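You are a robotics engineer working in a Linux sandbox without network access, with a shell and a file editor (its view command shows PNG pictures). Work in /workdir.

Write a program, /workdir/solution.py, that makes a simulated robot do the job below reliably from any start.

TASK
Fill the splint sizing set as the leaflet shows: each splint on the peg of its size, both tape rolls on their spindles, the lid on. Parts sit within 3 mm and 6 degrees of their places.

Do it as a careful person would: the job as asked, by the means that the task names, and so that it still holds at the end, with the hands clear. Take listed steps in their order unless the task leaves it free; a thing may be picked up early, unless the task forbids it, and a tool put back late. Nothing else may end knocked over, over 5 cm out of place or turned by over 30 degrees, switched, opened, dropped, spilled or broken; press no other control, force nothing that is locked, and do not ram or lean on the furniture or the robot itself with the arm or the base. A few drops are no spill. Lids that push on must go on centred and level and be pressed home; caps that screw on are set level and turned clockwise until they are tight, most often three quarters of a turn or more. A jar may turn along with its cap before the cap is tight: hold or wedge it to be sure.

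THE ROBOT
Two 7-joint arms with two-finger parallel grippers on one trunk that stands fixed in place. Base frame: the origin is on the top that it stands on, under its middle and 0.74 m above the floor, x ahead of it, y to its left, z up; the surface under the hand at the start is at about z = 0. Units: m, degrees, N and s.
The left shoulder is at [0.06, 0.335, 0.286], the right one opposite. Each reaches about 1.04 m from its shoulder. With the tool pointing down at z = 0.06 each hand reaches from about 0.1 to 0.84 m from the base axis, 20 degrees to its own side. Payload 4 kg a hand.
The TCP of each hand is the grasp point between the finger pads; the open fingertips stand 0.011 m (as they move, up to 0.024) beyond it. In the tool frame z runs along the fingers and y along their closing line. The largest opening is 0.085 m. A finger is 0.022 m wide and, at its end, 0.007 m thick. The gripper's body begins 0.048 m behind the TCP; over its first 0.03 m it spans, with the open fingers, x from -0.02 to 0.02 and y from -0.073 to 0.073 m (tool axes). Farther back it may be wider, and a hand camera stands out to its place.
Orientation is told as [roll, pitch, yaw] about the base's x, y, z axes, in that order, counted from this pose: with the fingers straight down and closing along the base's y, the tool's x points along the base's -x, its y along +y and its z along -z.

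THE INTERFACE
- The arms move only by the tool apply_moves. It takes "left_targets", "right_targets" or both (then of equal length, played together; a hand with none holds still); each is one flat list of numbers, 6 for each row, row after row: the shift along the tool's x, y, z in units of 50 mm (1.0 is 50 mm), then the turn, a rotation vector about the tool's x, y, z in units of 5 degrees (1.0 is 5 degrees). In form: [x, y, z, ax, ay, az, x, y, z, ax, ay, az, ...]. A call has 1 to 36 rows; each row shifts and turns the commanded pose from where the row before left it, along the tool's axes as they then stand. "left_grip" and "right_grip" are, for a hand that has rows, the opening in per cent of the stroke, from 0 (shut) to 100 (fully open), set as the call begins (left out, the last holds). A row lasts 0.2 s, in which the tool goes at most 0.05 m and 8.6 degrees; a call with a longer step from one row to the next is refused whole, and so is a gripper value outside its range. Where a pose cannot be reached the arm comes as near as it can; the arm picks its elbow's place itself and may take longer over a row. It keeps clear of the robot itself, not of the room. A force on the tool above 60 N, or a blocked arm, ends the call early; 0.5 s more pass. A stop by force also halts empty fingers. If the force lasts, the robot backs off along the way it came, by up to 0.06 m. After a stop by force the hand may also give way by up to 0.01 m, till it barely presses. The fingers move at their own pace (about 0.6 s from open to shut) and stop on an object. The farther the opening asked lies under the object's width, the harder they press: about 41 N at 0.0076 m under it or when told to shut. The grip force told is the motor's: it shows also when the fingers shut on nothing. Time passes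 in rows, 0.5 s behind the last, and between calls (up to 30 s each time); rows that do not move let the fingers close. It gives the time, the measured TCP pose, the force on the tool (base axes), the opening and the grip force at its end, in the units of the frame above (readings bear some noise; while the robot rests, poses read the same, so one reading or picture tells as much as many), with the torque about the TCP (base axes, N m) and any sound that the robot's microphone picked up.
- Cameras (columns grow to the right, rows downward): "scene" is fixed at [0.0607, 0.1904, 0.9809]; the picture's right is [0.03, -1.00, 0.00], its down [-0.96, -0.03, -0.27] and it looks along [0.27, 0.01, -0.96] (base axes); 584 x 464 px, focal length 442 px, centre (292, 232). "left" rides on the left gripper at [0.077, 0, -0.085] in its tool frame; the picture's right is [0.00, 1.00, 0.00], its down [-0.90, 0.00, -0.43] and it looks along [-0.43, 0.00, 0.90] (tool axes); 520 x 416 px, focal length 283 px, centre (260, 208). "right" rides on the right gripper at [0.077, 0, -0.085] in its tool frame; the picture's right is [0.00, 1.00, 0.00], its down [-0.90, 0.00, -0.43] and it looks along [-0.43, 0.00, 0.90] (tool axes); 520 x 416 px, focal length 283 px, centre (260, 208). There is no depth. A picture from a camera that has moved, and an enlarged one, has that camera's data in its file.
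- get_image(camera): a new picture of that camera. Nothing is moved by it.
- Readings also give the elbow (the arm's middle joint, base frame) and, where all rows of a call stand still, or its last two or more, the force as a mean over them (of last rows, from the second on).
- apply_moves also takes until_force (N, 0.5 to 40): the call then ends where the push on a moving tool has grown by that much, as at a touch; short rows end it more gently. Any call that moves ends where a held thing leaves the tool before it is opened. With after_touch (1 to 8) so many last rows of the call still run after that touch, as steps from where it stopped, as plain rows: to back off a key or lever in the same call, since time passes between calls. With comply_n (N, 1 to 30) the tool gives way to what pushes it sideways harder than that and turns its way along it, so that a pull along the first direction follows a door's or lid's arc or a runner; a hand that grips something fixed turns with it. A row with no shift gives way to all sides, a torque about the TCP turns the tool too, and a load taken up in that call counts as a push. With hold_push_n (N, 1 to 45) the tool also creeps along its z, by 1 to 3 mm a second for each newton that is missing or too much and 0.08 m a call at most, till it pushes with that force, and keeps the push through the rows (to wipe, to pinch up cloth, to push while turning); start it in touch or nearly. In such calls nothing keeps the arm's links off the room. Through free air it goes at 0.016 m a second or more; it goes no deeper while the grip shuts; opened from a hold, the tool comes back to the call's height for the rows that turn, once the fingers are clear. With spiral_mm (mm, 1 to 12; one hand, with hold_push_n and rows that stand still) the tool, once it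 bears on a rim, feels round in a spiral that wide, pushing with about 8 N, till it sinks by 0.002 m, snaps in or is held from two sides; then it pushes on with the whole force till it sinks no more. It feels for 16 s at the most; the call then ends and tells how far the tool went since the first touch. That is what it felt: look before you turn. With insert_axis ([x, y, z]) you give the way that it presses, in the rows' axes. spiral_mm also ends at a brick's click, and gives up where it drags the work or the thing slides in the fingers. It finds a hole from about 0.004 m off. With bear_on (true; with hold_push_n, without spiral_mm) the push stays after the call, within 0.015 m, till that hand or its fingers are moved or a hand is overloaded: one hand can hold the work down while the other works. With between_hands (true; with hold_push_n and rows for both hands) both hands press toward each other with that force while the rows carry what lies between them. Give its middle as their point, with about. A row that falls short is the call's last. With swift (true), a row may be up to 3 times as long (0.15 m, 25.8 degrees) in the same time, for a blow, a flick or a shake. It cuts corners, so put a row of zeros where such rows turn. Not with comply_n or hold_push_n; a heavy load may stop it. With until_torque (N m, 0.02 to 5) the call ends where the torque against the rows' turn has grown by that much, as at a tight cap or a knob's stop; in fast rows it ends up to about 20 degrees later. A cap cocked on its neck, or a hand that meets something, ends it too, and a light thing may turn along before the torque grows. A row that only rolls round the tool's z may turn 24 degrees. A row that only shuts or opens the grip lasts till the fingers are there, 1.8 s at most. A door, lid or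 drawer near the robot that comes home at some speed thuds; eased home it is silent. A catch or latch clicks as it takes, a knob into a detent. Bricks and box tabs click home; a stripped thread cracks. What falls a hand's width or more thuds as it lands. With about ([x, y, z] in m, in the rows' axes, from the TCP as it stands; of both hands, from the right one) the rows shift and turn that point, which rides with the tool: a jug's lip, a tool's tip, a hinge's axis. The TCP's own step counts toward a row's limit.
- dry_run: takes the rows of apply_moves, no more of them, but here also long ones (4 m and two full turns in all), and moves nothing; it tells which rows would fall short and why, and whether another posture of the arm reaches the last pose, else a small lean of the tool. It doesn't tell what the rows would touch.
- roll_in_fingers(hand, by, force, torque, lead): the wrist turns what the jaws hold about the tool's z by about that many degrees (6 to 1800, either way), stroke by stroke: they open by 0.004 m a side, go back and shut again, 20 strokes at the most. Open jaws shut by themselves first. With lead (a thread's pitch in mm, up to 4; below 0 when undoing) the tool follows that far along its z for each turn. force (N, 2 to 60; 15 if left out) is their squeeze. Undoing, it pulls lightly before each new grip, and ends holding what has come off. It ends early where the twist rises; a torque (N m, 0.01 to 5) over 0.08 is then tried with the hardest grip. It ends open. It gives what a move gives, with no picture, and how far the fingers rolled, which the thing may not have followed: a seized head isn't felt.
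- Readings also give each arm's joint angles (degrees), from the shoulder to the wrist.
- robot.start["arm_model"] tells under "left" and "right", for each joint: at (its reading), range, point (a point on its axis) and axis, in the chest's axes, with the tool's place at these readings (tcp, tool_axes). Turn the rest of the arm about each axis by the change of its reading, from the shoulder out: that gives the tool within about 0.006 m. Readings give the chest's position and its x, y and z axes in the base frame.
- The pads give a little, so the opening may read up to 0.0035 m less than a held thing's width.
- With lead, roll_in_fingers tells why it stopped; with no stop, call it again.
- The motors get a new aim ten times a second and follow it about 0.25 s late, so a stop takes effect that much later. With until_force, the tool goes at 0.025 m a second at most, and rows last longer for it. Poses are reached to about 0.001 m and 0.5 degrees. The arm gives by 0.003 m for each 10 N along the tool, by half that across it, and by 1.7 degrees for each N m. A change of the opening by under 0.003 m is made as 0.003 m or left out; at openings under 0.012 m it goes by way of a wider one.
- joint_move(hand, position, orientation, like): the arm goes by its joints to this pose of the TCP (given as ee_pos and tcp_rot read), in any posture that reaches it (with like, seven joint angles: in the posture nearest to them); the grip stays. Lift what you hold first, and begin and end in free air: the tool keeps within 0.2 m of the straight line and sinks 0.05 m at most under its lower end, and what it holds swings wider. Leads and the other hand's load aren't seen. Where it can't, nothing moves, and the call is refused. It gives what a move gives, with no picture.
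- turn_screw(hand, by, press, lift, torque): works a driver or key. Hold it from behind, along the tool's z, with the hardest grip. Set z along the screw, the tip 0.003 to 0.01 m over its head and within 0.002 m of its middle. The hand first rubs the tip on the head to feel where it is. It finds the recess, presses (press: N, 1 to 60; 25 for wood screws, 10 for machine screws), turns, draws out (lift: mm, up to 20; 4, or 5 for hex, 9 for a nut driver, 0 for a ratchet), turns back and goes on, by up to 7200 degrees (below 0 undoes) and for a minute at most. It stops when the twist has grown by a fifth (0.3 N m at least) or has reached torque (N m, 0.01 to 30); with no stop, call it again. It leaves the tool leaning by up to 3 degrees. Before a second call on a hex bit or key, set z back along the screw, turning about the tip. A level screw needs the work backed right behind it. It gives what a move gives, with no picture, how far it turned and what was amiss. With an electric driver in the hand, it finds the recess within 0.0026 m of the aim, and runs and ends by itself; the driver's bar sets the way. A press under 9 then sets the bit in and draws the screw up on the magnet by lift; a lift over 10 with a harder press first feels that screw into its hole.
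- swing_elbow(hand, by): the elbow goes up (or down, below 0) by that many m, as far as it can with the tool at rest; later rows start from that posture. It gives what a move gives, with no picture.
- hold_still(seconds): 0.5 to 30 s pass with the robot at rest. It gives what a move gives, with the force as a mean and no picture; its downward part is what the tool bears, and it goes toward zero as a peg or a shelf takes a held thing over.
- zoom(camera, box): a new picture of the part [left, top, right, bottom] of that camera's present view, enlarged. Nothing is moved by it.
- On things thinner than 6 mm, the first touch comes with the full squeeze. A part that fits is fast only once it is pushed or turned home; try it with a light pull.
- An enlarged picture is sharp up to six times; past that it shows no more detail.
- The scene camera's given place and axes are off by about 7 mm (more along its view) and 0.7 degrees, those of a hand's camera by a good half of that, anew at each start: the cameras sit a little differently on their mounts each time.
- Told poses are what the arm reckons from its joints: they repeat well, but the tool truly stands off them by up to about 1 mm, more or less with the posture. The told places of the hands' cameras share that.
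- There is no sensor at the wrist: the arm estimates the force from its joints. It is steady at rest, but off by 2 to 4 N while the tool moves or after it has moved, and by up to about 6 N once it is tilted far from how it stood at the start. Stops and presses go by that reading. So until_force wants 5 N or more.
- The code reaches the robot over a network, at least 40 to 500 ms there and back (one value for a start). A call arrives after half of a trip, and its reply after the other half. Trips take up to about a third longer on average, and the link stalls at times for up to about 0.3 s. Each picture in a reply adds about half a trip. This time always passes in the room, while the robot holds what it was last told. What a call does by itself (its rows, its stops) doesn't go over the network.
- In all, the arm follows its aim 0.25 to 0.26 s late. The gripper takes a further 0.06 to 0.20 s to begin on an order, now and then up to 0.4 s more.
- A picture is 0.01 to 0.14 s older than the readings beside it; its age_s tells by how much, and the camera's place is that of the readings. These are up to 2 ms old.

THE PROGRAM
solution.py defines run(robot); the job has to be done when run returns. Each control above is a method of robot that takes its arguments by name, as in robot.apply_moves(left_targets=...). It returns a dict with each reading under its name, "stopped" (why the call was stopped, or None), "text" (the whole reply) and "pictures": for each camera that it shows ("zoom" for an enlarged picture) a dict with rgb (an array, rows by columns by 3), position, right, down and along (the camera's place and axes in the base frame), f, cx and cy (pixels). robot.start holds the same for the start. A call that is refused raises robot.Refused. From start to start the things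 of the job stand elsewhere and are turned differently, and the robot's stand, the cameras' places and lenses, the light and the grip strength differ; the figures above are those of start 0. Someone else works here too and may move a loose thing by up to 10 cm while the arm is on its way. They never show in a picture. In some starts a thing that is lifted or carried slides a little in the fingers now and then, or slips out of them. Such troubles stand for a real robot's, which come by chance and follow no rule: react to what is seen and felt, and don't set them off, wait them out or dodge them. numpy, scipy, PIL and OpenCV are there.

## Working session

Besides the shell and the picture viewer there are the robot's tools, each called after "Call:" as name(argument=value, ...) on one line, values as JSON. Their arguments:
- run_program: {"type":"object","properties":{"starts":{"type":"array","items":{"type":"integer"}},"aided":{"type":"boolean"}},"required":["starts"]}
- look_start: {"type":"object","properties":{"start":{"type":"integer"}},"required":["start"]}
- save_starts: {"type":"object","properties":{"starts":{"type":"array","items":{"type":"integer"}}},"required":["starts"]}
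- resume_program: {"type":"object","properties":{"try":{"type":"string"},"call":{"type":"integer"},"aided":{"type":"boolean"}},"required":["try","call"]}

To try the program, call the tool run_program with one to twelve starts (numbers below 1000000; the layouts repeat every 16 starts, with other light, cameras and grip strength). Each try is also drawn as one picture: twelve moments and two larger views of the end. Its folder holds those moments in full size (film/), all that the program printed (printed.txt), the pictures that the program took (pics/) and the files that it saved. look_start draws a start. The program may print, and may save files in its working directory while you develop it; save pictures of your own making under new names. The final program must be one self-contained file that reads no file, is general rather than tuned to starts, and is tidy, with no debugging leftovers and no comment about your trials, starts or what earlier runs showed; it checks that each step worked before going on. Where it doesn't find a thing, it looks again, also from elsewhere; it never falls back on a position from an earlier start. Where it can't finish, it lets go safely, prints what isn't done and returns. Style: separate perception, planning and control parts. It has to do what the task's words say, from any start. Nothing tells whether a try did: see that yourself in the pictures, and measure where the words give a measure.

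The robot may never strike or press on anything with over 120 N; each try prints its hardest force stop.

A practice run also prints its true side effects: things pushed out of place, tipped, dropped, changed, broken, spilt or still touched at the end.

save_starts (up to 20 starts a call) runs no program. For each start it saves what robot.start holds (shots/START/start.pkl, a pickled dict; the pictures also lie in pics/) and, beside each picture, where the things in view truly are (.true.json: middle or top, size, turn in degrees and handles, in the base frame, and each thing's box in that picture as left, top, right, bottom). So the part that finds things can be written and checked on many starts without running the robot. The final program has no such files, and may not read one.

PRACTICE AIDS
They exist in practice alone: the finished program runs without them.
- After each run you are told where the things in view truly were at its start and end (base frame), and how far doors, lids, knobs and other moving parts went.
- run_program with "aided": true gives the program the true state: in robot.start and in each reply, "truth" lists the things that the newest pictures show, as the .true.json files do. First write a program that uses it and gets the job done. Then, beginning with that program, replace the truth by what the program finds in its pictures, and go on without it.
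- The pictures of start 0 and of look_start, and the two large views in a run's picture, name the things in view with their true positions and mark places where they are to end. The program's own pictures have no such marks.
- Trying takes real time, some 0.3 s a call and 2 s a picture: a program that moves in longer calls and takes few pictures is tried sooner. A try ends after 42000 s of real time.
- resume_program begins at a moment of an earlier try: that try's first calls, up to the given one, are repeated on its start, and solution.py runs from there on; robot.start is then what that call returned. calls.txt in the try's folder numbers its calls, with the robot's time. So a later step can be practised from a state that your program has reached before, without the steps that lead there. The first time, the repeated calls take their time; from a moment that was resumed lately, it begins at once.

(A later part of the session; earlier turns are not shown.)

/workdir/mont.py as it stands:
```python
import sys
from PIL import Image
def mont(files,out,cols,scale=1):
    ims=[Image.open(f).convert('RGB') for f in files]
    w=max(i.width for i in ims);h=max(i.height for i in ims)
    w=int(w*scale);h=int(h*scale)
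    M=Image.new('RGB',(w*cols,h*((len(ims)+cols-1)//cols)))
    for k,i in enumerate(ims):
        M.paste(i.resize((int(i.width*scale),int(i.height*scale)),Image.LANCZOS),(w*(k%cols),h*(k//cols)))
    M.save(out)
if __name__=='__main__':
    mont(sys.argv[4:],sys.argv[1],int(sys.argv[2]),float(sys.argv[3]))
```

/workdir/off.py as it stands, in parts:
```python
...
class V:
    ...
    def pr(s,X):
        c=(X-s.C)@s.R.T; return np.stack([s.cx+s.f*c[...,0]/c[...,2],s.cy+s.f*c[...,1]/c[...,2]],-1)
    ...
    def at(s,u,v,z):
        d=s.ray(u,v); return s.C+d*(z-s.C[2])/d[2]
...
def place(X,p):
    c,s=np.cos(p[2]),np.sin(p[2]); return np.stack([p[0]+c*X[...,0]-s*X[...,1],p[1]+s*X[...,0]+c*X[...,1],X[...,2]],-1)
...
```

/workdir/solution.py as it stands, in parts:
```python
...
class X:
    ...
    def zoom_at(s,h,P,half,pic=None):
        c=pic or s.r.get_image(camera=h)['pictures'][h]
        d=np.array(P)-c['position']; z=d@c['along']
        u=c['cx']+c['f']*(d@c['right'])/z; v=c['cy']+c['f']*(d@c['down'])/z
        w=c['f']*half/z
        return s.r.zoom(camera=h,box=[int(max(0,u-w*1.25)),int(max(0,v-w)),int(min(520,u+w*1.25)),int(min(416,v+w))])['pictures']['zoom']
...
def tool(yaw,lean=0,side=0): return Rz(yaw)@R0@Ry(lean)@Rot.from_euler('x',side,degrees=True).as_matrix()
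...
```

Call:
run_program(starts=[0,2,3,5,6,7,8,9,10,11,12,15])

```text
start 0: the program ran to its end; ended at 27 s after 19 calls; force stops 0; side effects: none; picture: runs/009_start0/film.png
truly, at the start (base frame, m): sizing stand middle [0.371, 0.224, 0.025], turned -139.0 degrees; white mallet splint middle [0.537, 0.343, 0.02], turned 27.0 degrees; yellow mallet splint middle [0.176, 0.17, 0.021], turned -171.0 degrees; orange mallet splint middle [0.296, -0.019, 0.022], turned -175.0 degrees; red mallet splint middle [0.552, 0.254, 0.023], turned 103.0 degrees; purple mallet splint middle [0.212, 0.108, 0.024], turned 89.0 degrees; blue mallet splint middle [0.134, 0.212, 0.025], turned -102.0 degrees; green mallet splint middle [0.496, 0.448, 0.026], turned -7.0 degrees; black mallet splint middle [0.273, 0.336, 0.027], turned -164.0 degrees; strapping tape roll middle [0.573, 0.48, 0.013], turned 120.0 degrees; strapping tape roll middle [0.166, 0.053, 0.013], turned 64.0 degrees; sizing set lid middle [0.46, 0.09, 0.047], turned -134.0 degrees; sizing set leaflet middle [0.593, -0.038, 0.133], turned -137.0 degrees
truly, at the end (base frame, m): sizing stand middle [0.371, 0.224, 0.025], turned -139.0 degrees; white mallet splint middle [0.537, 0.343, 0.02], turned 27.0 degrees; yellow mallet splint middle [0.176, 0.17, 0.021], turned -171.0 degrees; orange mallet splint middle [0.296, -0.019, 0.022], turned -175.0 degrees; red mallet splint middle [0.552, 0.254, 0.023], turned 103.0 degrees; purple mallet splint middle [0.212, 0.108, 0.024], turned 89.0 degrees; blue mallet splint middle [0.134, 0.212, 0.025], turned -102.0 degrees; green mallet splint middle [0.496, 0.448, 0.026], turned -7.0 degrees; black mallet splint middle [0.273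, 0.336, 0.027], turned -164.0 degrees; strapping tape roll middle [0.573, 0.48, 0.013], turned 120.0 degrees; strapping tape roll middle [0.166, 0.053, 0.013], turned 64.0 degrees; sizing set lid middle [0.46, 0.09, 0.047], turned -134.0 degrees; sizing set leaflet middle [0.593, -0.038, 0.133], turned -137.0 degrees

start 2: the program ran to its end; ended at 16 s after 19 calls; force stops 0; side effects: none; picture: runs/009_start2/film.png
truly, at the start (base frame, m): sizing stand middle [0.325, 0.267, 0.025], turned 0.0 degrees; white mallet splint middle [0.545, 0.361, 0.02], turned 2.0 degrees; yellow mallet splint middle [0.077, 0.044, 0.021], turned 175.0 degrees; orange mallet splint middle [0.132, -0.026, 0.022], turned 51.0 degrees; red mallet splint middle [0.544, 0.302, 0.023], turned -53.0 degrees; purple mallet splint middle [0.188, 0.145, 0.024], turned 52.0 degrees; blue mallet splint middle [0.227, 0.045, 0.025], turned -130.0 degrees; green mallet splint middle [0.616, 0.252, 0.026], turned -163.0 degrees; black mallet splint middle [0.472, 0.474, 0.027], turned 26.0 degrees; strapping tape roll middle [0.639, 0.317, 0.013], turned 63.0 degrees; strapping tape roll middle [0.143, 0.065, 0.013], turned -13.0 degrees; sizing set lid middle [0.467, 0.099, 0.047], turned -135.0 degrees; sizing set leaflet middle [0.579, -0.042, 0.133], turned -135.0 degrees
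truly, at the end (base frame, m): sizing stand middle [0.325, 0.267, 0.025], turned 0.0 degrees; white mallet splint middle [0.545, 0.361, 0.02], turned 2.0 degrees; yellow mallet splint middle [0.077, 0.044, 0.021], turned 175.0 degrees; orange mallet splint middle [0.132, -0.026, 0.022], turned 51.0 degrees; red mallet splint middle [0.544, 0.302, 0.023], turned -53.0 degrees; purple mallet splint middle [0.188, 0.145, 0.024], turned 52.0 degrees; blue mallet splint middle [0.227, 0.045, 0.025], turned -130.0 degrees; green mallet splint middle [0.616, 0.252, 0.026], turned -163.0 degrees; black mallet splint middle [0.472, 0.474, 0.027], turned 26.0 degrees; strapping tape roll middle [0.639, 0.317, 0.013], turned 63.0 degrees; strapping tape roll middle [0.143, 0.065, 0.013], turned -13.0 degrees; sizing set lid middle [0.467, 0.099, 0.047], turned -135.0 degrees; sizing set leaflet middle [0.579, -0.042, 0.133], turned -135.0 degrees

start 3: the program ran to its end; ended at 19 s after 19 calls; force stops 0; side effects: none; picture: runs/009_start3/film.png
truly, at the start (base frame, m): sizing stand middle [0.214, -0.056, 0.025], turned -43.0 degrees; white mallet splint middle [0.05, 0.196, 0.02], turned 129.0 degrees; yellow mallet splint middle [0.328, -0.311, 0.021], turned 66.0 degrees; orange mallet splint middle [0.47, -0.062, 0.022], turned 30.0 degrees; red mallet splint middle [0.291, -0.225, 0.023], turned -70.0 degrees; purple mallet splint middle [0.373, -0.174, 0.024], turned 132.0 degrees; blue mallet splint middle [0.256, -0.269, 0.025], turned 119.0 degrees; green mallet splint middle [-0.012, 0.138, 0.026], turned 96.0 degrees; black mallet splint middle [0.039, -0.113, 0.027], turned -101.0 degrees; strapping tape roll middle [0.047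, 0.101, 0.013], turned -106.0 degrees; strapping tape roll middle [0.176, -0.253, 0.013], turned -127.0 degrees; sizing set lid middle [0.332, 0.042, 0.047], turned -46.0 degrees; sizing set leaflet middle [0.5, 0.13, 0.133], turned -46.0 degrees
truly, at the end (base frame, m): sizing stand middle [0.214, -0.056, 0.025], turned -43.0 degrees; white mallet splint middle [0.05, 0.196, 0.02], turned 129.0 degrees; yellow mallet splint middle [0.328, -0.311, 0.021], turned 66.0 degrees; orange mallet splint middle [0.47, -0.062, 0.022], turned 30.0 degrees; red mallet splint middle [0.291, -0.225, 0.023], turned -70.0 degrees; purple mallet splint middle [0.373, -0.174, 0.024], turned 132.0 degrees; blue mallet splint middle [0.256, -0.269, 0.025], turned 119.0 degrees; green mallet splint middle [-0.012, 0.138, 0.026], turned 96.0 degrees; black mallet splint middle [0.039, -0.113, 0.027], turned -101.0 degrees; strapping tape roll middle [0.047, 0.101, 0.013], turned -106.0 degrees; strapping tape roll middle [0.176, -0.253, 0.013], turned -127.0 degrees; sizing set lid middle [0.332, 0.042, 0.047], turned -46.0 degrees; sizing set leaflet middle [0.5, 0.13, 0.133], turned -46.0 degrees

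start 5: the program ran to its end; ended at 21 s after 19 calls; force stops 0; side effects: none; picture: runs/009_start5/film.png
truly, at the start (base frame, m): sizing stand middle [0.37, 0.218, 0.025], turned -135.0 degrees; white mallet splint middle [0.655, 0.236, 0.02], turned -147.0 degrees; yellow mallet splint middle [0.219, 0.078, 0.021], turned 2.0 degrees; orange mallet splint middle [0.347, 0.007, 0.022], turned -93.0 degrees; red mallet splint middle [0.508, 0.36, 0.023], turned 1.0 degrees; purple mallet splint middle [0.068, 0.056, 0.024], turned -103.0 degrees; blue mallet splint middle [0.308, 0.327, 0.025], turned 27.0 degrees; green mallet splint middle [0.516, 0.451, 0.026], turned 53.0 degrees; black mallet splint middle [0.355, 0.528, 0.027], turned 33.0 degrees; strapping tape roll middle [0.586, 0.287, 0.013], turned 125.0 degrees; strapping tape roll middle [0.221, 0.236, 0.013], turned -56.0 degrees; sizing set lid middle [0.492, 0.125, 0.047], turned -133.0 degrees; sizing set leaflet middle [0.618, -0.012, 0.133], turned -137.0 degrees
truly, at the end (base frame, m): sizing stand middle [0.37, 0.218, 0.025], turned -135.0 degrees; white mallet splint middle [0.655, 0.236, 0.02], turned -147.0 degrees; yellow mallet splint middle [0.219, 0.078, 0.021], turned 2.0 degrees; orange mallet splint middle [0.347, 0.007, 0.022], turned -93.0 degrees; red mallet splint middle [0.508, 0.36, 0.023], turned 1.0 degrees; purple mallet splint middle [0.068, 0.056, 0.024], turned -103.0 degrees; blue mallet splint middle [0.308, 0.327, 0.025], turned 27.0 degrees; green mallet splint middle [0.516, 0.451, 0.026], turned 53.0 degrees; black mallet splint middle [0.355, 0.528, 0.027], turned 33.0 degrees; strapping tape roll middle [0.586, 0.287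, 0.013], turned 125.0 degrees; strapping tape roll middle [0.221, 0.236, 0.013], turned -56.0 degrees; sizing set lid middle [0.492, 0.125, 0.047], turned -133.0 degrees; sizing set leaflet middle [0.618, -0.012, 0.133], turned -137.0 degrees

start 6: the program ran to its end; ended at 16 s after 19 calls; force stops 0; side effects: none; picture: runs/009_start6/film.png
truly, at the start (base frame, m): sizing stand middle [0.31, 0.19, 0.025], turned -131.0 degrees; white mallet splint middle [0.562, 0.513, 0.02], turned 35.0 degrees; yellow mallet splint middle [0.114, 0.119, 0.021], turned 42.0 degrees; orange mallet splint middle [0.165, 0.255, 0.022], turned 73.0 degrees; red mallet splint middle [0.474, 0.408, 0.023], turned -70.0 degrees; purple mallet splint middle [0.333, -0.105, 0.024], turned -144.0 degrees; blue mallet splint middle [0.195, 0.06, 0.025], turned -149.0 degrees; green mallet splint middle [0.38, 0.47, 0.026], turned 93.0 degrees; black mallet splint middle [0.445, 0.356, 0.027], turned 162.0 degrees; strapping tape roll middle [0.29, 0.377, 0.013], turned 77.0 degrees; strapping tape roll middle [0.25, -0.004, 0.013], turned 5.0 degrees; sizing set lid middle [0.547, 0.181, 0.047], turned -135.0 degrees; sizing set leaflet middle [0.569, -0.065, 0.133], turned -136.0 degrees
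truly, at the end (base frame, m): sizing stand middle [0.31, 0.19, 0.025], turned -131.0 degrees; white mallet splint middle [0.562, 0.513, 0.02], turned 35.0 degrees; yellow mallet splint middle [0.114, 0.119, 0.021], turned 42.0 degrees; orange mallet splint middle [0.165, 0.255, 0.022], turned 73.0 degrees; red mallet splint middle [0.474, 0.408, 0.023], turned -70.0 degrees; purple mallet splint middle [0.333, -0.105, 0.024], turned -144.0 degrees; blue mallet splint middle [0.195, 0.06, 0.025], turned -149.0 degrees; green mallet splint middle [0.38, 0.47, 0.026], turned 93.0 degrees; black mallet splint middle [0.445, 0.356, 0.027], turned 162.0 degrees; strapping tape roll middle [0.29, 0.377, 0.013], turned 77.0 degrees; strapping tape roll middle [0.25, -0.004, 0.013], turned 5.0 degrees; sizing set lid middle [0.547, 0.181, 0.047], turned -135.0 degrees; sizing set leaflet middle [0.569, -0.065, 0.133], turned -136.0 degrees

start 7: the program ran to its end; ended at 17 s after 19 calls; force stops 0; side effects: none; picture: runs/009_start7/film.png
truly, at the start (base frame, m): sizing stand middle [0.325, 0.27, 0.025], turned -137.0 degrees; white mallet splint middle [0.548, 0.357, 0.02], turned 28.0 degrees; yellow mallet splint middle [0.168, 0.339, 0.021], turned -27.0 degrees; orange mallet splint middle [0.039, 0.115, 0.022], turned -159.0 degrees; red mallet splint middle [0.552, 0.561, 0.023], turned -179.0 degrees; purple mallet splint middle [0.093, 0.216, 0.024], turned -75.0 degrees; blue mallet splint middle [0.263, -0.035, 0.025], turned -86.0 degrees; green mallet splint middle [0.511, 0.467, 0.026], turned 20.0 degrees; black mallet splint middle [0.601, 0.375, 0.027], turned -171.0 degrees; strapping tape roll middle [0.189,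 0.44, 0.013], turned 63.0 degrees; strapping tape roll middle [0.209, 0.029, 0.013], turned -5.0 degrees; sizing set lid middle [0.434, 0.14, 0.047], turned -139.0 degrees; sizing set leaflet middle [0.546, -0.02, 0.133], turned -137.0 degrees
truly, at the end (base frame, m): sizing stand middle [0.325, 0.27, 0.025], turned -137.0 degrees; white mallet splint middle [0.548, 0.357, 0.02], turned 28.0 degrees; yellow mallet splint middle [0.168, 0.339, 0.021], turned -27.0 degrees; orange mallet splint middle [0.039, 0.115, 0.022], turned -159.0 degrees; red mallet splint middle [0.552, 0.561, 0.023], turned -179.0 degrees; purple mallet splint middle [0.093, 0.216, 0.024], turned -75.0 degrees; blue mallet splint middle [0.263, -0.035, 0.025], turned -86.0 degrees; green mallet splint middle [0.511, 0.467, 0.026], turned 20.0 degrees; black mallet splint middle [0.601, 0.375, 0.027], turned -171.0 degrees; strapping tape roll middle [0.189, 0.44, 0.013], turned 63.0 degrees; strapping tape roll middle [0.209, 0.029, 0.013], turned -5.0 degrees; sizing set lid middle [0.434, 0.14, 0.047], turned -139.0 degrees; sizing set leaflet middle [0.546, -0.02, 0.133], turned -137.0 degrees

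start 8: the program ran to its end; ended at 17 s after 19 calls; force stops 0; side effects: none; picture: runs/009_start8/film.png
truly, at the start (base frame, m): sizing stand middle [0.367, 0.232, 0.025], turned -137.0 degrees; white mallet splint middle [0.57, 0.272, 0.02], turned -145.0 degrees; yellow mallet splint middle [0.115, 0.04, 0.021], turned -5.0 degrees; orange mallet splint middle [0.254, 0.016, 0.022], turned -175.0 degrees; red mallet splint middle [0.424, 0.519, 0.023], turned -139.0 degrees; purple mallet splint middle [0.285, 0.056, 0.024], turned 12.0 degrees; blue mallet splint middle [0.155, 0.093, 0.025], turned 5.0 degrees; green mallet splint middle [0.61, 0.304, 0.026], turned 168.0 degrees; black mallet splint middle [0.352, 0.378, 0.027], turned -1.0 degrees; strapping tape roll middle [0.553, 0.355, 0.013], turned 168.0 degrees; strapping tape roll middle [0.201, -0.092, 0.013], turned 50.0 degrees; sizing set lid middle [0.463, 0.117, 0.047], turned -135.0 degrees; sizing set leaflet middle [0.609, -0.027, 0.133], turned -133.0 degrees
truly, at the end (base frame, m): sizing stand middle [0.367, 0.232, 0.025], turned -137.0 degrees; white mallet splint middle [0.57, 0.272, 0.02], turned -145.0 degrees; yellow mallet splint middle [0.115, 0.04, 0.021], turned -5.0 degrees; orange mallet splint middle [0.254, 0.016, 0.022], turned -175.0 degrees; red mallet splint middle [0.424, 0.519, 0.023], turned -139.0 degrees; purple mallet splint middle [0.285, 0.056, 0.024], turned 12.0 degrees; blue mallet splint middle [0.155, 0.093, 0.025], turned 5.0 degrees; green mallet splint middle [0.61, 0.304, 0.026], turned 168.0 degrees; black mallet splint middle [0.352, 0.378, 0.027], turned -1.0 degrees; strapping tape roll middle [0.553, 0.355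, 0.013], turned 168.0 degrees; strapping tape roll middle [0.201, -0.092, 0.013], turned 50.0 degrees; sizing set lid middle [0.463, 0.117, 0.047], turned -135.0 degrees; sizing set leaflet middle [0.609, -0.027, 0.133], turned -133.0 degrees

start 9: the program ran to its end; ended at 26 s after 19 calls; force stops 0; side effects: none; picture: runs/009_start9/film.png
truly, at the start (base frame, m): sizing stand middle [0.279, 0.314, 0.025], turned -57.0 degrees; white mallet splint middle [0.488, 0.359, 0.02], turned -21.0 degrees; yellow mallet splint middle [0.315, -0.036, 0.021], turned 120.0 degrees; orange mallet splint middle [0.084, 0.041, 0.022], turned 73.0 degrees; red mallet splint middle [0.424, 0.391, 0.023], turned 128.0 degrees; purple mallet splint middle [0.14, 0.208, 0.024], turned 13.0 degrees; blue mallet splint middle [0.123, -0.005, 0.025], turned -155.0 degrees; green mallet splint middle [0.613, 0.241, 0.026], turned -87.0 degrees; black mallet splint middle [0.55, 0.543, 0.027], turned 60.0 degrees; strapping tape roll middle [0.546, 0.288, 0.013], turned 81.0 degrees; strapping tape roll middle [0.217, 0.156, 0.013], turned -18.0 degrees; sizing set lid middle [0.413, 0.114, 0.047], turned -138.0 degrees; sizing set leaflet middle [0.599, -0.023, 0.133], turned -135.0 degrees
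truly, at the end (base frame, m): sizing stand middle [0.279, 0.314, 0.025], turned -57.0 degrees; white mallet splint middle [0.488, 0.359, 0.02], turned -21.0 degrees; yellow mallet splint middle [0.315, -0.036, 0.021], turned 120.0 degrees; orange mallet splint middle [0.084, 0.041, 0.022], turned 73.0 degrees; red mallet splint middle [0.424, 0.391, 0.023], turned 128.0 degrees; purple mallet splint middle [0.14, 0.208, 0.024], turned 13.0 degrees; blue mallet splint middle [0.123, -0.005, 0.025], turned -155.0 degrees; green mallet splint middle [0.613, 0.241, 0.026], turned -87.0 degrees; black mallet splint middle [0.55, 0.543, 0.027], turned 60.0 degrees; strapping tape roll middle [0.546, 0.288, 0.013], turned 81.0 degrees; strapping tape roll middle [0.217, 0.156, 0.013], turned -18.0 degrees; sizing set lid middle [0.413, 0.114, 0.047], turned -138.0 degrees; sizing set leaflet middle [0.599, -0.023, 0.133], turned -135.0 degrees

start 10: the program ran to its end; ended at 18 s after 19 calls; force stops 0; side effects: none; picture: runs/009_start10/film.png
truly, at the start (base frame, m): sizing stand middle [0.336, 0.299, 0.025], turned 158.0 degrees; white mallet splint middle [0.62, 0.475, 0.02], turned -175.0 degrees; yellow mallet splint middle [0.088, 0.103, 0.021], turned -139.0 degrees; orange mallet splint middle [0.244, 0.098, 0.022], turned 43.0 degrees; red mallet splint middle [0.558, 0.293, 0.023], turned 30.0 degrees; purple mallet splint middle [0.178, 0.026, 0.024], turned 160.0 degrees; blue mallet splint middle [0.18, -0.043, 0.025], turned 9.0 degrees; green mallet splint middle [0.591, 0.249, 0.026], turned 128.0 degrees; black mallet splint middle [0.412, 0.457, 0.027], turned -46.0 degrees; strapping tape roll middle [0.497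, 0.419, 0.013], turned 97.0 degrees; strapping tape roll middle [0.256, -0.025, 0.013], turned -161.0 degrees; sizing set lid middle [0.466, 0.112, 0.047], turned -134.0 degrees; sizing set leaflet middle [0.546, -0.083, 0.133], turned -133.0 degrees
truly, at the end (base frame, m): sizing stand middle [0.336, 0.299, 0.025], turned 158.0 degrees; white mallet splint middle [0.62, 0.475, 0.02], turned -175.0 degrees; yellow mallet splint middle [0.088, 0.103, 0.021], turned -139.0 degrees; orange mallet splint middle [0.244, 0.098, 0.022], turned 43.0 degrees; red mallet splint middle [0.558, 0.293, 0.023], turned 30.0 degrees; purple mallet splint middle [0.178, 0.026, 0.024], turned 160.0 degrees; blue mallet splint middle [0.18, -0.043, 0.025], turned 9.0 degrees; green mallet splint middle [0.591, 0.249, 0.026], turned 128.0 degrees; black mallet splint middle [0.412, 0.457, 0.027], turned -46.0 degrees; strapping tape roll middle [0.497, 0.419, 0.013], turned 97.0 degrees; strapping tape roll middle [0.256, -0.025, 0.013], turned -161.0 degrees; sizing set lid middle [0.466, 0.112, 0.047], turned -134.0 degrees; sizing set leaflet middle [0.546, -0.083, 0.133], turned -133.0 degrees

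start 11: the program ran to its end; ended at 19 s after 19 calls; force stops 0; side effects: none; picture: runs/009_start11/film.png
truly, at the start (base frame, m): sizing stand middle [0.244, 0.2, 0.025], turned 151.0 degrees; white mallet splint middle [0.378, 0.593, 0.02], turned 92.0 degrees; yellow mallet splint middle [0.34, 0.343, 0.021], turned 34.0 degrees; orange mallet splint middle [0.215, 0.047, 0.022], turned 145.0 degrees; red mallet splint middle [0.396, 0.278, 0.023], turned -18.0 degrees; purple mallet splint middle [0.248, -0.032, 0.024], turned -43.0 degrees; blue mallet splint middle [0.151, -0.064, 0.025], turned 13.0 degrees; green mallet splint middle [0.606, 0.345, 0.026], turned 15.0 degrees; black mallet splint middle [0.459, 0.475, 0.027], turned 148.0 degrees; strapping tape roll middle [0.455, 0.348, 0.013], turned 166.0 degrees; strapping tape roll middle [0.319, -0.08, 0.013], turned -114.0 degrees; sizing set lid middle [0.486, 0.113, 0.047], turned -133.0 degrees; sizing set leaflet middle [0.592, -0.038, 0.133], turned -135.0 degrees
truly, at the end (base frame, m): sizing stand middle [0.244, 0.2, 0.025], turned 151.0 degrees; white mallet splint middle [0.378, 0.593, 0.02], turned 92.0 degrees; yellow mallet splint middle [0.34, 0.343, 0.021], turned 34.0 degrees; orange mallet splint middle [0.215, 0.047, 0.022], turned 145.0 degrees; red mallet splint middle [0.396, 0.278, 0.023], turned -18.0 degrees; purple mallet splint middle [0.248, -0.032, 0.024], turned -43.0 degrees; blue mallet splint middle [0.151, -0.064, 0.025], turned 13.0 degrees; green mallet splint middle [0.606, 0.345, 0.026], turned 15.0 degrees; black mallet splint middle [0.459, 0.475, 0.027], turned 148.0 degrees; strapping tape roll middle [0.455, 0.348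, 0.013], turned 166.0 degrees; strapping tape roll middle [0.319, -0.08, 0.013], turned -114.0 degrees; sizing set lid middle [0.486, 0.113, 0.047], turned -133.0 degrees; sizing set leaflet middle [0.592, -0.038, 0.133], turned -135.0 degrees

start 12: the program ran to its end; ended at 17 s after 19 calls; force stops 0; side effects: none; picture: runs/009_start12/film.png
truly, at the start (base frame, m): sizing stand middle [0.35, 0.188, 0.025], turned 64.0 degrees; white mallet splint middle [0.572, 0.069, 0.02], turned 161.0 degrees; yellow mallet splint middle [0.192, 0.238, 0.021], turned -24.0 degrees; orange mallet splint middle [0.19, 0.032, 0.022], turned 13.0 degrees; red mallet splint middle [0.583, -0.106, 0.023], turned -112.0 degrees; purple mallet splint middle [0.041, -0.082, 0.024], turned -98.0 degrees; blue mallet splint middle [0.222, -0.013, 0.025], turned -169.0 degrees; green mallet splint middle [0.505, 0.057, 0.026], turned 168.0 degrees; black mallet splint middle [0.701, 0.112, 0.027], turned 94.0 degrees; strapping tape roll middle [0.633, 0.145, 0.013], turned -91.0 degrees; strapping tape roll middle [0.127, 0.002, 0.013], turned 17.0 degrees; sizing set lid middle [0.35, -0.11, 0.047], turned 180.0 degrees; sizing set leaflet middle [0.356, -0.294, 0.133], turned 178.0 degrees
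truly, at the end (base frame, m): sizing stand middle [0.35, 0.188, 0.025], turned 64.0 degrees; white mallet splint middle [0.572, 0.069, 0.02], turned 161.0 degrees; yellow mallet splint middle [0.192, 0.238, 0.021], turned -24.0 degrees; orange mallet splint middle [0.19, 0.032, 0.022], turned 13.0 degrees; red mallet splint middle [0.583, -0.106, 0.023], turned -112.0 degrees; purple mallet splint middle [0.041, -0.082, 0.024], turned -98.0 degrees; blue mallet splint middle [0.222, -0.013, 0.025], turned -169.0 degrees; green mallet splint middle [0.505, 0.057, 0.026], turned 168.0 degrees; black mallet splint middle [0.701, 0.112, 0.027], turned 94.0 degrees; strapping tape roll middle [0.633, 0.145, 0.013], turned -91.0 degrees; strapping tape roll middle [0.127, 0.002, 0.013], turned 17.0 degrees; sizing set lid middle [0.35, -0.11, 0.047], turned 180.0 degrees; sizing set leaflet middle [0.356, -0.294, 0.133], turned 178.0 degrees

start 15: the program ran to its end; ended at 25 s after 19 calls; force stops 0; side effects: none; picture: runs/009_start15/film.png
truly, at the start (base frame, m): sizing stand middle [0.332, 0.254, 0.025], turned -135.0 degrees; white mallet splint middle [0.34, 0.418, 0.02], turned 34.0 degrees; yellow mallet splint middle [0.101, 0.158, 0.021], turned 108.0 degrees; orange mallet splint middle [0.139, 0.106, 0.022], turned -144.0 degrees; red mallet splint middle [0.532, 0.318, 0.023], turned -147.0 degrees; purple mallet splint middle [0.22, 0.408, 0.024], turned 134.0 degrees; blue mallet splint middle [0.112, 0.052, 0.025], turned -82.0 degrees; green mallet splint middle [0.502, 0.27, 0.026], turned -47.0 degrees; black mallet splint middle [0.327, 0.49, 0.027], turned 77.0 degrees; strapping tape roll middle [0.585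, 0.284, 0.013], turned -81.0 degrees; strapping tape roll middle [0.125, 0.254, 0.013], turned -123.0 degrees; sizing set lid middle [0.406, 0.115, 0.047], turned -137.0 degrees; sizing set leaflet middle [0.587, 0.036, 0.133], turned -136.0 degrees
truly, at the end (base frame, m): sizing stand middle [0.332, 0.254, 0.025], turned -135.0 degrees; white mallet splint middle [0.34, 0.418, 0.02], turned 34.0 degrees; yellow mallet splint middle [0.101, 0.158, 0.021], turned 108.0 degrees; orange mallet splint middle [0.139, 0.106, 0.022], turned -144.0 degrees; red mallet splint middle [0.532, 0.318, 0.023], turned -147.0 degrees; purple mallet splint middle [0.22, 0.408, 0.024], turned 134.0 degrees; blue mallet splint middle [0.112, 0.052, 0.025], turned -82.0 degrees; green mallet splint middle [0.502, 0.27, 0.026], turned -47.0 degrees; black mallet splint middle [0.327, 0.49, 0.027], turned 77.0 degrees; strapping tape roll middle [0.585, 0.284, 0.013], turned -81.0 degrees; strapping tape roll middle [0.125, 0.254, 0.013], turned -123.0 degrees; sizing set lid middle [0.406, 0.115, 0.047], turned -137.0 degrees; sizing set leaflet middle [0.587, 0.036, 0.133], turned -136.0 degrees
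```

```bash
cd /workdir
python3 mont.py v/a.png 4 0.9 $(ls runs/009_start3/pics/0*_{left,right}.png | grep -v /000) $(ls runs/009_start8/pics/0*_right.png | grep -v /000)
cat > t5.py <<'E'
from off import *
import collections
st=collections.defaultdict(list)
for d in sorted(glob.glob('runs/009_start*')):
    s=int(d.split('start')[1]);T=json.load(open(f'shots/{s}/pics/000_scene.true.json'))['things'];tb=[]
    for f in sorted(glob.glob(d+'/pics/*.png')):
        if 'scene' in f or '/000' in f: continue
        v=V(f);lin=np.log(v.rgb.astype(np.float32)+4);F=np.stack([lin[...,0]-lin[...,1],lin[...,2]-lin[...,1],lin[...,1]],-1)
        m=(F[...,0]<-.12)&(F[...,1]<-.05)&(F[...,2]>4);t=np.median(F[m],0);tb.append(t)
        for o in T:
            n=o['name'].split()[0];c=np.array(o['centre']);yaw=np.radians(o.get('yaw',0));pts={n:c+[0,0,.01]}
            if n=='strapping': pts={'tape':c+[.018,0,.012]}
            if 'stand' in o['name']: pts={k:place(np.array(p),[*c[:2],yaw]) for k,p in dict(plate=[.06,0,.022],peg=[.036,.03,.042]).items()}
            if 'lid' in o['name']: pts={k:place(np.array(p),[*c[:2],yaw]) for k,p in dict(handle=[0,0,.088],lid=[.07,-.02,.07]).items()}
            if 'leaflet' in o['name']: pts={'paper':place(np.array([-.18,-.075,.035]),[*c[:2],yaw])}
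            for k,p in pts.items():
                if (p-v.C)@v.R[2]<.1: continue
                u=v.pr(p).round().astype(int)
                if 5<u[0]<515 and 5<u[1]<255: st[k].append(np.median(F[u[1]-1:u[1]+2,u[0]-1:u[0]+2].reshape(-1,3),0)-t)
    print(s,np.median(tb[:4],0).round(2),np.median(tb[4:],0).round(2),np.ptp(tb[:4],axis=0).round(2))
for k,a in st.items(): print(k,len(a),*[np.percentile(np.array(a)[:,c],[8,50,92]).round(2) for c in range(3)])
E
python3 t5.py
```

```text
0 [-0.18 -0.18  5.02] [-0.2  -0.16  5.06] [0.01 0.02 0.16]
10 [-0.19 -0.18  5.07] [-0.22 -0.16  4.93] [0.01 0.02 0.07]
11 [-0.16 -0.19  4.97] [-0.16 -0.2   5.1 ] [0.01 0.01 0.05]
12 [-0.19 -0.16  5.03] [-0.19 -0.16  4.93] [0.01 0.01 0.09]
15 [-0.17 -0.16  5.08] [-0.18 -0.14  5.06] [0.01 0.01 0.07]
2 [-0.19 -0.14  4.98] [-0.14 -0.21  4.89] [0.01 0.01 0.11]
3 [-0.17 -0.18  5.08] [-0.21 -0.11  5.06] [0.01 0.02 0.06]
5 [-0.15 -0.17  5.05] [-0.21 -0.13  5.09] [0.   0.   0.14]
6 [-0.22 -0.07  5.03] [-0.29 -0.06  4.82] [0.01 0.01 0.12]
7 [-0.2  -0.09  4.9 ] [-0.24 -0.09  4.98] [0.01 0.01 0.08]
8 [-0.22 -0.12  5.08] [-0.2  -0.16  5.  ] [0.01 0.02 0.09]
9 [-0.24 -0.08  5.26] [-0.19 -0.08  5.16] [0.   0.01 0.14]
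plate 55 [0.2  0.21 0.22] [0.09 0.11 0.13] [0.22 0.36 0.48]
peg 51 [0.36 0.38 0.4 ] [-0.09 -0.05 -0.03] [-0.11  0.11  0.28]
white 44 [0.13 0.18 0.2 ] [0.05 0.09 0.1 ] [-0.03  0.16  0.38]
red 46 [1.1  1.25 1.38] [-0.05  0.03  0.08] [-1.41 -1.14 -0.84]
green 38 [-0.77 -0.62 -0.47] [-0.53 -0.45 -0.36] [-0.51 -0.21  0.  ]
black 45 [0.16 0.18 0.21] [0.09 0.14 0.16] [-1.32 -1.05 -0.68]
tape 80 [0.13 0.32 0.35] [-0.07 -0.03  0.08] [-0.34 -0.01  0.19]
handle 50 [-0.01  0.05  0.09] [0.39 0.46 0.56] [-1.09 -0.64 -0.5 ]
yellow 35 [0.31 0.35 0.37] [-1.31 -1.08 -0.61] [-0.22  0.05  0.21]
blue 35 [-0.36 -0.25 -0.17] [0.64 0.69 0.73] [-0.78 -0.49 -0.28]
orange 40 [0.67 0.78 0.84] [-0.78 -0.6  -0.44] [-0.63 -0.36 -0.21]
lid 50 [0.05 0.07 0.17] [0.1  0.11 0.16] [-0.17 -0.07  0.48]
purple 36 [0.47 0.52 0.57] [0.66 0.75 0.81] [-1.1  -0.77 -0.54]
paper 25 [0.18 0.21 0.23] [-0.04  0.07  0.1 ] [-0.21 -0.01  0.29]
```

View /workdir/v/a.png

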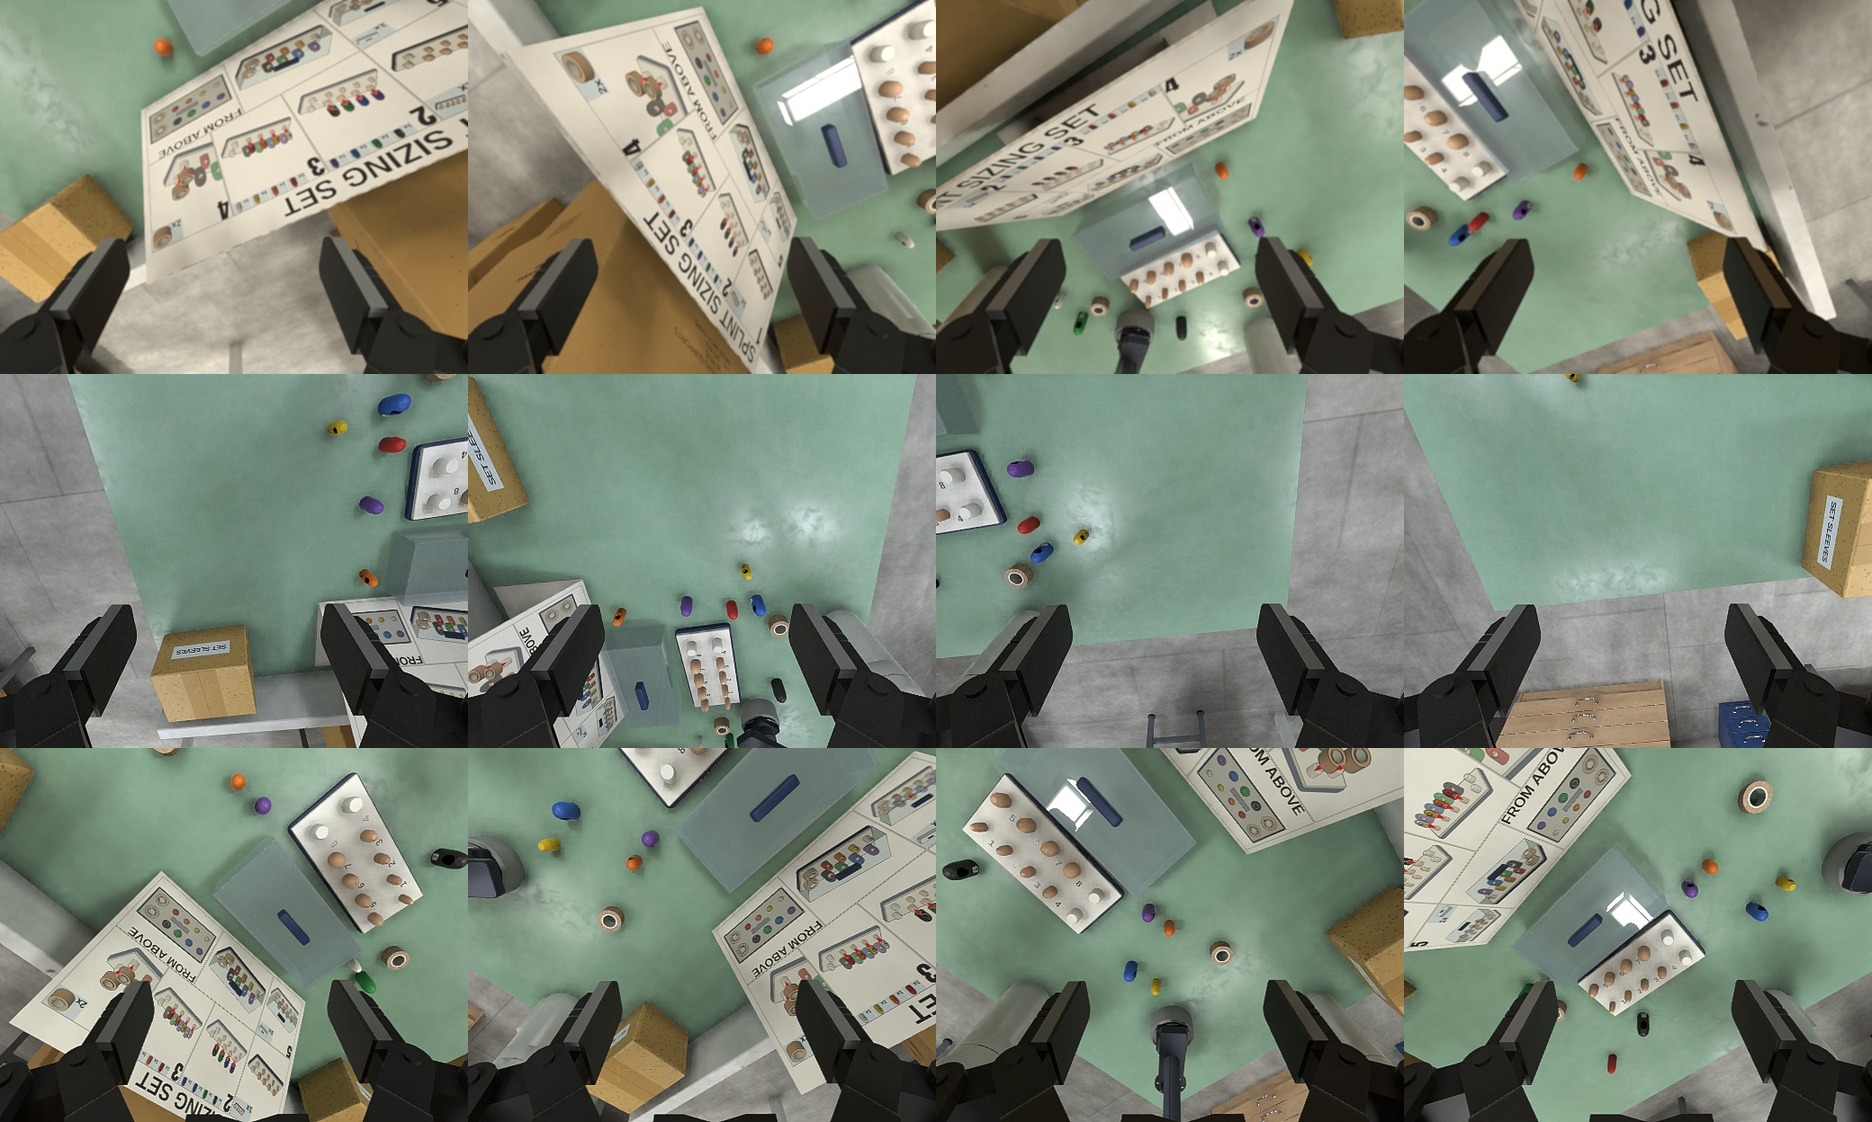

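```bash
cd /workdir
cat > t6.py <<'E'
from off import *
fs=[f for f in sorted(glob.glob('runs/009_start3/pics/0*_left.png')) if '/000' not in f]
def loc(v,u,w,z,c,yaw): return (place(v.at(u/.9,w/.9,z)-[*c,0],[0,0,np.radians(-yaw)])*1e3).round()
v=V(fs[1]);print(loc(v,29,45,.265,(.5,.13),-46),loc(v,235,8,0.002,(.5,.13),-46),loc(v,328,225,0.002,(.5,.13),-46))
v=V(fs[0]);print(loc(v,146,283,.265,(.5,.13),-46),loc(v,141,109,0.002,(.5,.13),-46))
fs=[f for f in sorted(glob.glob('runs/009_start8/pics/0*_right.png')) if '/000' not in f]
v=V(fs[0]);print(loc(v,10,1022-748,.265,(.609,-.027),-133),loc(v,164,871-748,0.002,(.609,-.027),-133))
v=V(fs[1]);print(loc(v,810-468,1093-748,.265,(.609,-.027),-133),loc(v,713-468,926-748,0.002,(.609,-.027),-133),'wall',loc(v,700-468,1075-748,0.0,(.609,-.027),-133))
for f,(u,w) in [(fs[1],(650-468,1030-748)),(fs[2],(1385-936,950-748))]:
    a=np.log(V(f).rgb[int(w/.9)-4:int(w/.9)+4,int(u/.9)-4:int(u/.9)+4].mean((0,1))+4);print(a[0]-a[1]+.2,a[2]-a[1]+.16,a[1]-5)
E
python3 t6.py
```

```text
[220.  65. 265.] [211. -93.   2.] [-230.  -89.    2.]
[219.  56. 265.] [ 216. -100.    2.]
[204.  48. 265.] [ 203. -100.    2.]
[196.  58. 265.] [199. -98.   2.] wall [531. 201.   0.]
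0.38864181250335134 -0.40252003530009184 -0.4826369620888338
0.38215348351360917 -0.3094851811221383 -0.31353788693794016
```

```bash
mkdir -p /workdir/src; cd /workdir; cat > src/1_model.py <<'E'
"""Fills the splint sizing set in the leaflet's order: back row, front row, tape rolls, lid.

The file has four parts: the shapes of things (model), finding them in pictures (perception),
choosing grasps and paths (planning), and moving the arms and checking the result (control).
Lengths are in metres and angles in degrees; a pose is a 4 x 4 matrix in the base frame.
"""
import itertools
from dataclasses import dataclass
from functools import cached_property, lru_cache

import cv2
import numpy as np
from scipy import ndimage
from scipy.optimize import least_squares
from scipy.spatial import ConvexHull
from scipy.spatial.transform import Rotation

MM = 0.001
UP = np.array([0.0, 0.0, 1.0])


# ======================================================================================
# MODEL: frames and the shapes of the set and of the robot
# ======================================================================================

def frame(position=(0, 0, 0), yaw=0.0, pitch=0.0):
    """Pose at a position, pitched about its own y and turned about the vertical."""
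    pose = np.eye(4)
    pose[:3, :3] = Rotation.from_euler("ZY", [yaw, pitch], degrees=True).as_matrix()
    pose[:3, 3] = position
    return pose


def twist(shift, turn):
    """Pose of a shift and a rotation vector in radians."""
    pose = frame(shift)
    pose[:3, :3] = Rotation.from_rotvec(turn).as_matrix()
    return pose


def inverse(pose):
    return np.linalg.inv(pose)


def carry(pose, points):
    return np.asarray(points) @ pose[:3, :3].T + pose[:3, 3]


def shifted(pose, shift):
    return frame(shift) @ pose


def yaw_of(pose):
    return np.degrees(np.arctan2(-pose[0, 1], pose[1, 1]))


def tilt_of(pose):
    return np.degrees(np.arccos(np.clip(pose[2, 2], -1, 1)))


def wrap(angle, period=360.0):
    return (angle + period / 2) % period - period / 2


def heading(yaw):
    return np.array([np.cos(np.radians(yaw)), np.sin(np.radians(yaw)), 0.0])


def apart(first, second):
    """Distance between two poses, seen from above."""
    return np.linalg.norm(first[:2, 3] - second[:2, 3])


class Solid:
    """A convex body: its corner points give its outline, its faces the distance from it."""

    def __init__(self, points, faces=None):
        self.points = np.asarray(points, float)
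        if faces is not None:
            self.faces = faces

    @cached_property
    def faces(self):
        return np.unique(ConvexHull(self.points).equations.round(6), axis=0)

    @cached_property
    def flat(self):
        return np.linalg.svd(self.points - self.points.mean(0), compute_uv=False)[2] < 1e-7

    def at(self, pose):
        return Solid(carry(pose, self.points), None if self.flat else self.faces @ inverse(pose))

    def distance(self, points, within=0.05):
        """Lower bound of each point's distance (negative inside), capped at `within`."""
        low, high = self.points.min(0) - within, self.points.max(0) + within
        near = ((points > low) & (points < high)).all(-1)
        result = np.full(points.shape[:-1], within)
        if near.any():
            gaps = points[near] @ self.faces[:, :3].T + self.faces[:, 3]
            result[near] = np.minimum(gaps.max(1), within)
        return result


def turned(profile, centre=(0, 0), sides=40):
    """Body of revolution from (radius, height) pairs in millimetres."""
    angles = np.linspace(0, 2 * np.pi, sides, endpoint=False)
    return Solid(MM * np.array([(centre[0] + r * np.cos(a), centre[1] + r * np.sin(a), z)
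                                for r, z in profile for a in angles]))


def slab(levels):
    """Box with round corners from (half length, half width, corner radius, height) in mm."""
    points = []
    for a, b, r, z in levels:
        for quarter, (sx, sy) in enumerate([(1, 1), (-1, 1), (-1, -1), (1, -1)]):
            for t in (quarter + np.linspace(0, 1, 5)) * np.pi / 2:
                points.append((sx * (a - r) + r * np.cos(t), sy * (b - r) + r * np.sin(t), z))
    return Solid(MM * np.array(points))


def block(*levels):
    """Hull of level rectangles, each (x from, x to, y from, y to, height) in millimetres."""
    return Solid(MM * np.array([(x, y, z) for x0, x1, y0, y1, z in levels
                                for x, y in ((x0, y0), (x1, y0), (x1, y1), (x0, y1))]))


def rod(start, end, radius):
    axis = np.subtract(end, start)
    length = np.linalg.norm(axis)
    pose = frame(start)
    pose[:3, :3] = Rotation.align_vectors([axis], [UP])[0].as_matrix()
    return turned([(radius / MM, 0), (radius / MM, length / MM)], sides=12).at(pose)


def placed(shape, pose):
    return [solid.at(pose) for solid in shape]


# The stand: x runs from peg 1 to the spindles, y from the front row to the back row.
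PLATE_TOP = 22 * MM
LEDGE = 14 * MM
PEG_TOP = 50 * MM
PEGS = [(-102 + 46 * (i % 4), -28 if i < 4 else 30) for i in range(8)]
SPINDLES = [(93, 29), (93, -29)]
BASE_SHAPE = slab([(126.5, 62.5, 8.5, 0), (128, 64, 10, 1.5), (128, 64, 10, 13), (127, 63, 9, 14)])
PLATE_SHAPE = slab([(123.25, 59.25, 3, 14.3), (123.25, 59.25, 3, 20.5), (122.8, 58.8, 2.5, 21.55),
                    (121.75, 57.75, 1.5, 22)])
POST_SHAPES = [turned([(r, 22), (r, 38), (0.755 * r, 46), (0.36 * r, 50)], peg)
               for peg, r in zip(PEGS, 7.0 + 0.8 * np.arange(8))]
POST_SHAPES += [turned([(11.75, 22), (11.75, 42), (9, 47)], spindle) for spindle in SPINDLES]
STAND_SHAPE = [BASE_SHAPE, PLATE_SHAPE] + POST_SHAPES

LID_TOP = 71 * MM
HANDLE_TOP = 93 * MM
LID_SHAPE = [block((-128, 128, -64, 64, 0), (-128, 128, -64, 64, 71)),
             slab([(31 + 4 * np.cos(a), 4 + 4 * np.cos(a), 0.01 + 4 * np.cos(a), z + 4 * np.sin(a))
                   for z, sign in ((75, -1), (89, 1)) for a in sign * np.radians([0, 30, 60, 90])])]

LEAFLET_FRONT, LEAFLET_RUN, LEAFLET_RISE = -96.5, 153.5, 265.0
LEAFLET_SHAPE = [block((-210, 210, LEAFLET_FRONT, 96.5, 0), (-210, 210, 55, 60, LEAFLET_RISE))]
BEHIND_LEAFLET = block((-900, 900, 150, 400, 0), (-900, 900, 150, 400, 450))


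@dataclass(eq=False)
class Part:
    """A loose part. Its origin is the middle of its underside; a splint's window faces -y."""
    name: str
    kind: str
    colour: str
    width: float
    height: float
    shape: list
    seat: np.ndarray
    post: int = None
    pose: np.ndarray = None
    spin_known: bool = False
    seated: bool = False

    @property
    def upright(self):
        return tilt_of(self.pose) < 20

    @property
    def middle(self):
        return carry(self.pose, UP * self.height / 2)

    @cached_property
    def profile(self):
        """Heights and radii of a splint's outer wall."""
        i = self.post
        return (self.height * np.array([0, 0.632, 0.88, 1]),
                MM * np.array([9.3 + 0.8 * i, 9.3 + 0.8 * i, 7 + 0.76 * i, 4.2 + 0.44 * i]))


def make_parts():
    """All parts, in the order of the leaflet's steps."""
    parts = []
    colours = ["white", "yellow", "orange", "red", "purple", "blue", "green", "black"]
    for i in reversed(range(8)):
        splint = Part(f"{colours[i]} splint (size {i + 1})", "splint", colours[i],
                      (18.6 + 1.6 * i) * MM, (39.1 + 2.17 * i) * MM, [],
                      frame((PEGS[i][0] * MM, PEGS[i][1] * MM, PLATE_TOP)), i)
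        heights, radii = splint.profile
        splint.shape = [turned(list(zip(radii / MM, heights / MM)))]
        parts.append(splint)
    for i, (x, y) in enumerate(SPINDLES):
        shape = [turned([(22, 0.5), (22, 24.5)]), turned([(14.5, 25)]), turned([(12.4, 25)])]
        parts.append(Part(f"tape roll {i + 1}", "roll", "tape", 44 * MM, 25 * MM, shape,
                          frame((x * MM, y * MM, PLATE_TOP)), 8 + i))
    parts.append(Part("lid", "lid", "navy", 16 * MM, HANDLE_TOP, LID_SHAPE, frame(UP * LEDGE)))
    return parts


# The robot. Tool axes: z along the fingers, y along their closing line, the camera towards +x.
STROKE = 85 * MM
SHOULDERS = {"left": np.array([0.06, 0.33, 0.286]), "right": np.array([0.06, -0.33, 0.286])}
UPPER_ARM, FOREARM, WRIST_TO_TCP = 0.4208, 0.3144, 0.3095
LINK_RADIUS = 0.05
TOOL_DOWN = np.diag([-1.0, 1.0, -1.0, 1.0])
CAMERA_IN_TOOL = np.array([0.077, 0.0, -0.085])
TRUNK = [turned([(49, 0), (49, 50), (35, 95)], sides=16),
         block((-105, 72, -26, 26, 93), (-105, 72, -26, 26, 109)),
         block((-105, -45, -32, 32, 93), (-105, -45, -32, 32, 125)),
         rod((0, 0, 0.09), (-0.2, 0, 0.81), 0.018)]
ARM_BASES = {side: turned([(49, 0), (49, 160), (62, 250), (62, 335)], shoulder[:2] / MM, 16)
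             for side, shoulder in SHOULDERS.items()}


def tool_pose(position, yaw, lean=0.0):
    """Tool pointing down; a positive lean tips the hand away from its camera's side."""
    return frame(position, yaw, lean) @ TOOL_DOWN


def lean_of(tool):
    along = -tool[:3, 2]
    return np.degrees(np.arctan2(along @ heading(yaw_of(tool)), along[2]))


def fingertip(opening):
    """How far the fingertips stand beyond the TCP."""
    sine = (opening / 2 - 5 * MM) / (57 * MM)
    return 24.2 * MM - 57 * MM * (1 - np.sqrt(1 - sine ** 2))


@lru_cache(maxsize=None)
def hand_shape(opening_mm):
    """Fingers (first six solids), body, cameras and wrist, in the tool frame."""
    gap, tip = opening_mm / 2, fingertip(opening_mm * MM) / MM
    finger = [[(-11, 11, gap, gap + 7, tip), (-11, 11, gap, gap + 7, tip - 38)],
              [(-8, 8, gap + 7, gap + 13.5, tip - 5), (-14, 14, gap + 4, gap + 28, tip - 44)],
              [(-15, 15, gap + 2, gap + 32, tip - 44), (-19, 19, 10, 70, -70), (-19, 19, 10, 66, -92)]]
    shape = [block(*[(x0, x1, side * y0, side * y1, z) for x0, x1, y0, y1, z in levels])
             for side in (1, -1) for levels in finger]
    return shape + [block((-20, 20, -25, 25, -46), (-22, 22, -42, 42, -76)),
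                    turned([(39, -76), (39, -150), (42, -200), (47, -310)], sides=12),
                    block((62, 101, -16, 16, -78), (38, 101, -16, 16, -118)),
                    block((35, 82, -46, 46, -138), (35, 82, -46, 46, -165)),
                    block((-55, -30, -19, 19, -78), (-55, -30, -19, 19, -120))]


class World:
    """What is known of the table: where the stand, the leaflet, the parts and the cartons are."""

    def __init__(self):
        self.parts = make_parts()
        self.lid = self.parts[-1]
        self.stand = None
        self.leaflet = None
        self.cartons = []

    def pose_of(self, part):
        return self.stand @ part.seat if part.seated else part.pose

    def fixtures(self):
        solids = TRUNK + list(ARM_BASES.values()) + self.cartons
        if self.leaflet is not None:
            solids += placed(LEAFLET_SHAPE, self.leaflet)
        return solids

    def stand_solids(self):
        return [] if self.stand is None else placed(STAND_SHAPE, self.stand)

    def part_solids(self, without=()):
        return [solid for part in self.parts
                if part not in without and self.pose_of(part) is not None
                for solid in placed(part.shape, self.pose_of(part)) if not solid.flat]

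    def solids(self, without=()):
        return self.fixtures() + self.stand_solids() + self.part_solids(without)


E
cat > src/2_perception.py <<'E'
# ======================================================================================
# PERCEPTION
# ======================================================================================

# Colours are measured against the green table, which takes out each camera's cast and gain:
# name -> (hue, hue tolerance, least and most saturation, least and most log brightness).
TABLE_TINT = np.array([-0.19, -0.11])
COLOURS = {
    "red": (-4, 21, 0.45, 9, -9, 9), "orange": (-48, 18, 0.5, 9, -9, 9),
    "yellow": (-83, 16, 0.55, 9, -9, 9), "green": (-145, 22, 0.47, 9, -9, 9),
    "blue": (127, 22, 0.42, 9, -9, 9), "purple": (62, 28, 0.33, 9, -9, 9),
    "black": (0, 180, 0, 0.17, -9, -0.6), "white": (0, 180, 0, 0.11, -0.7, 9),
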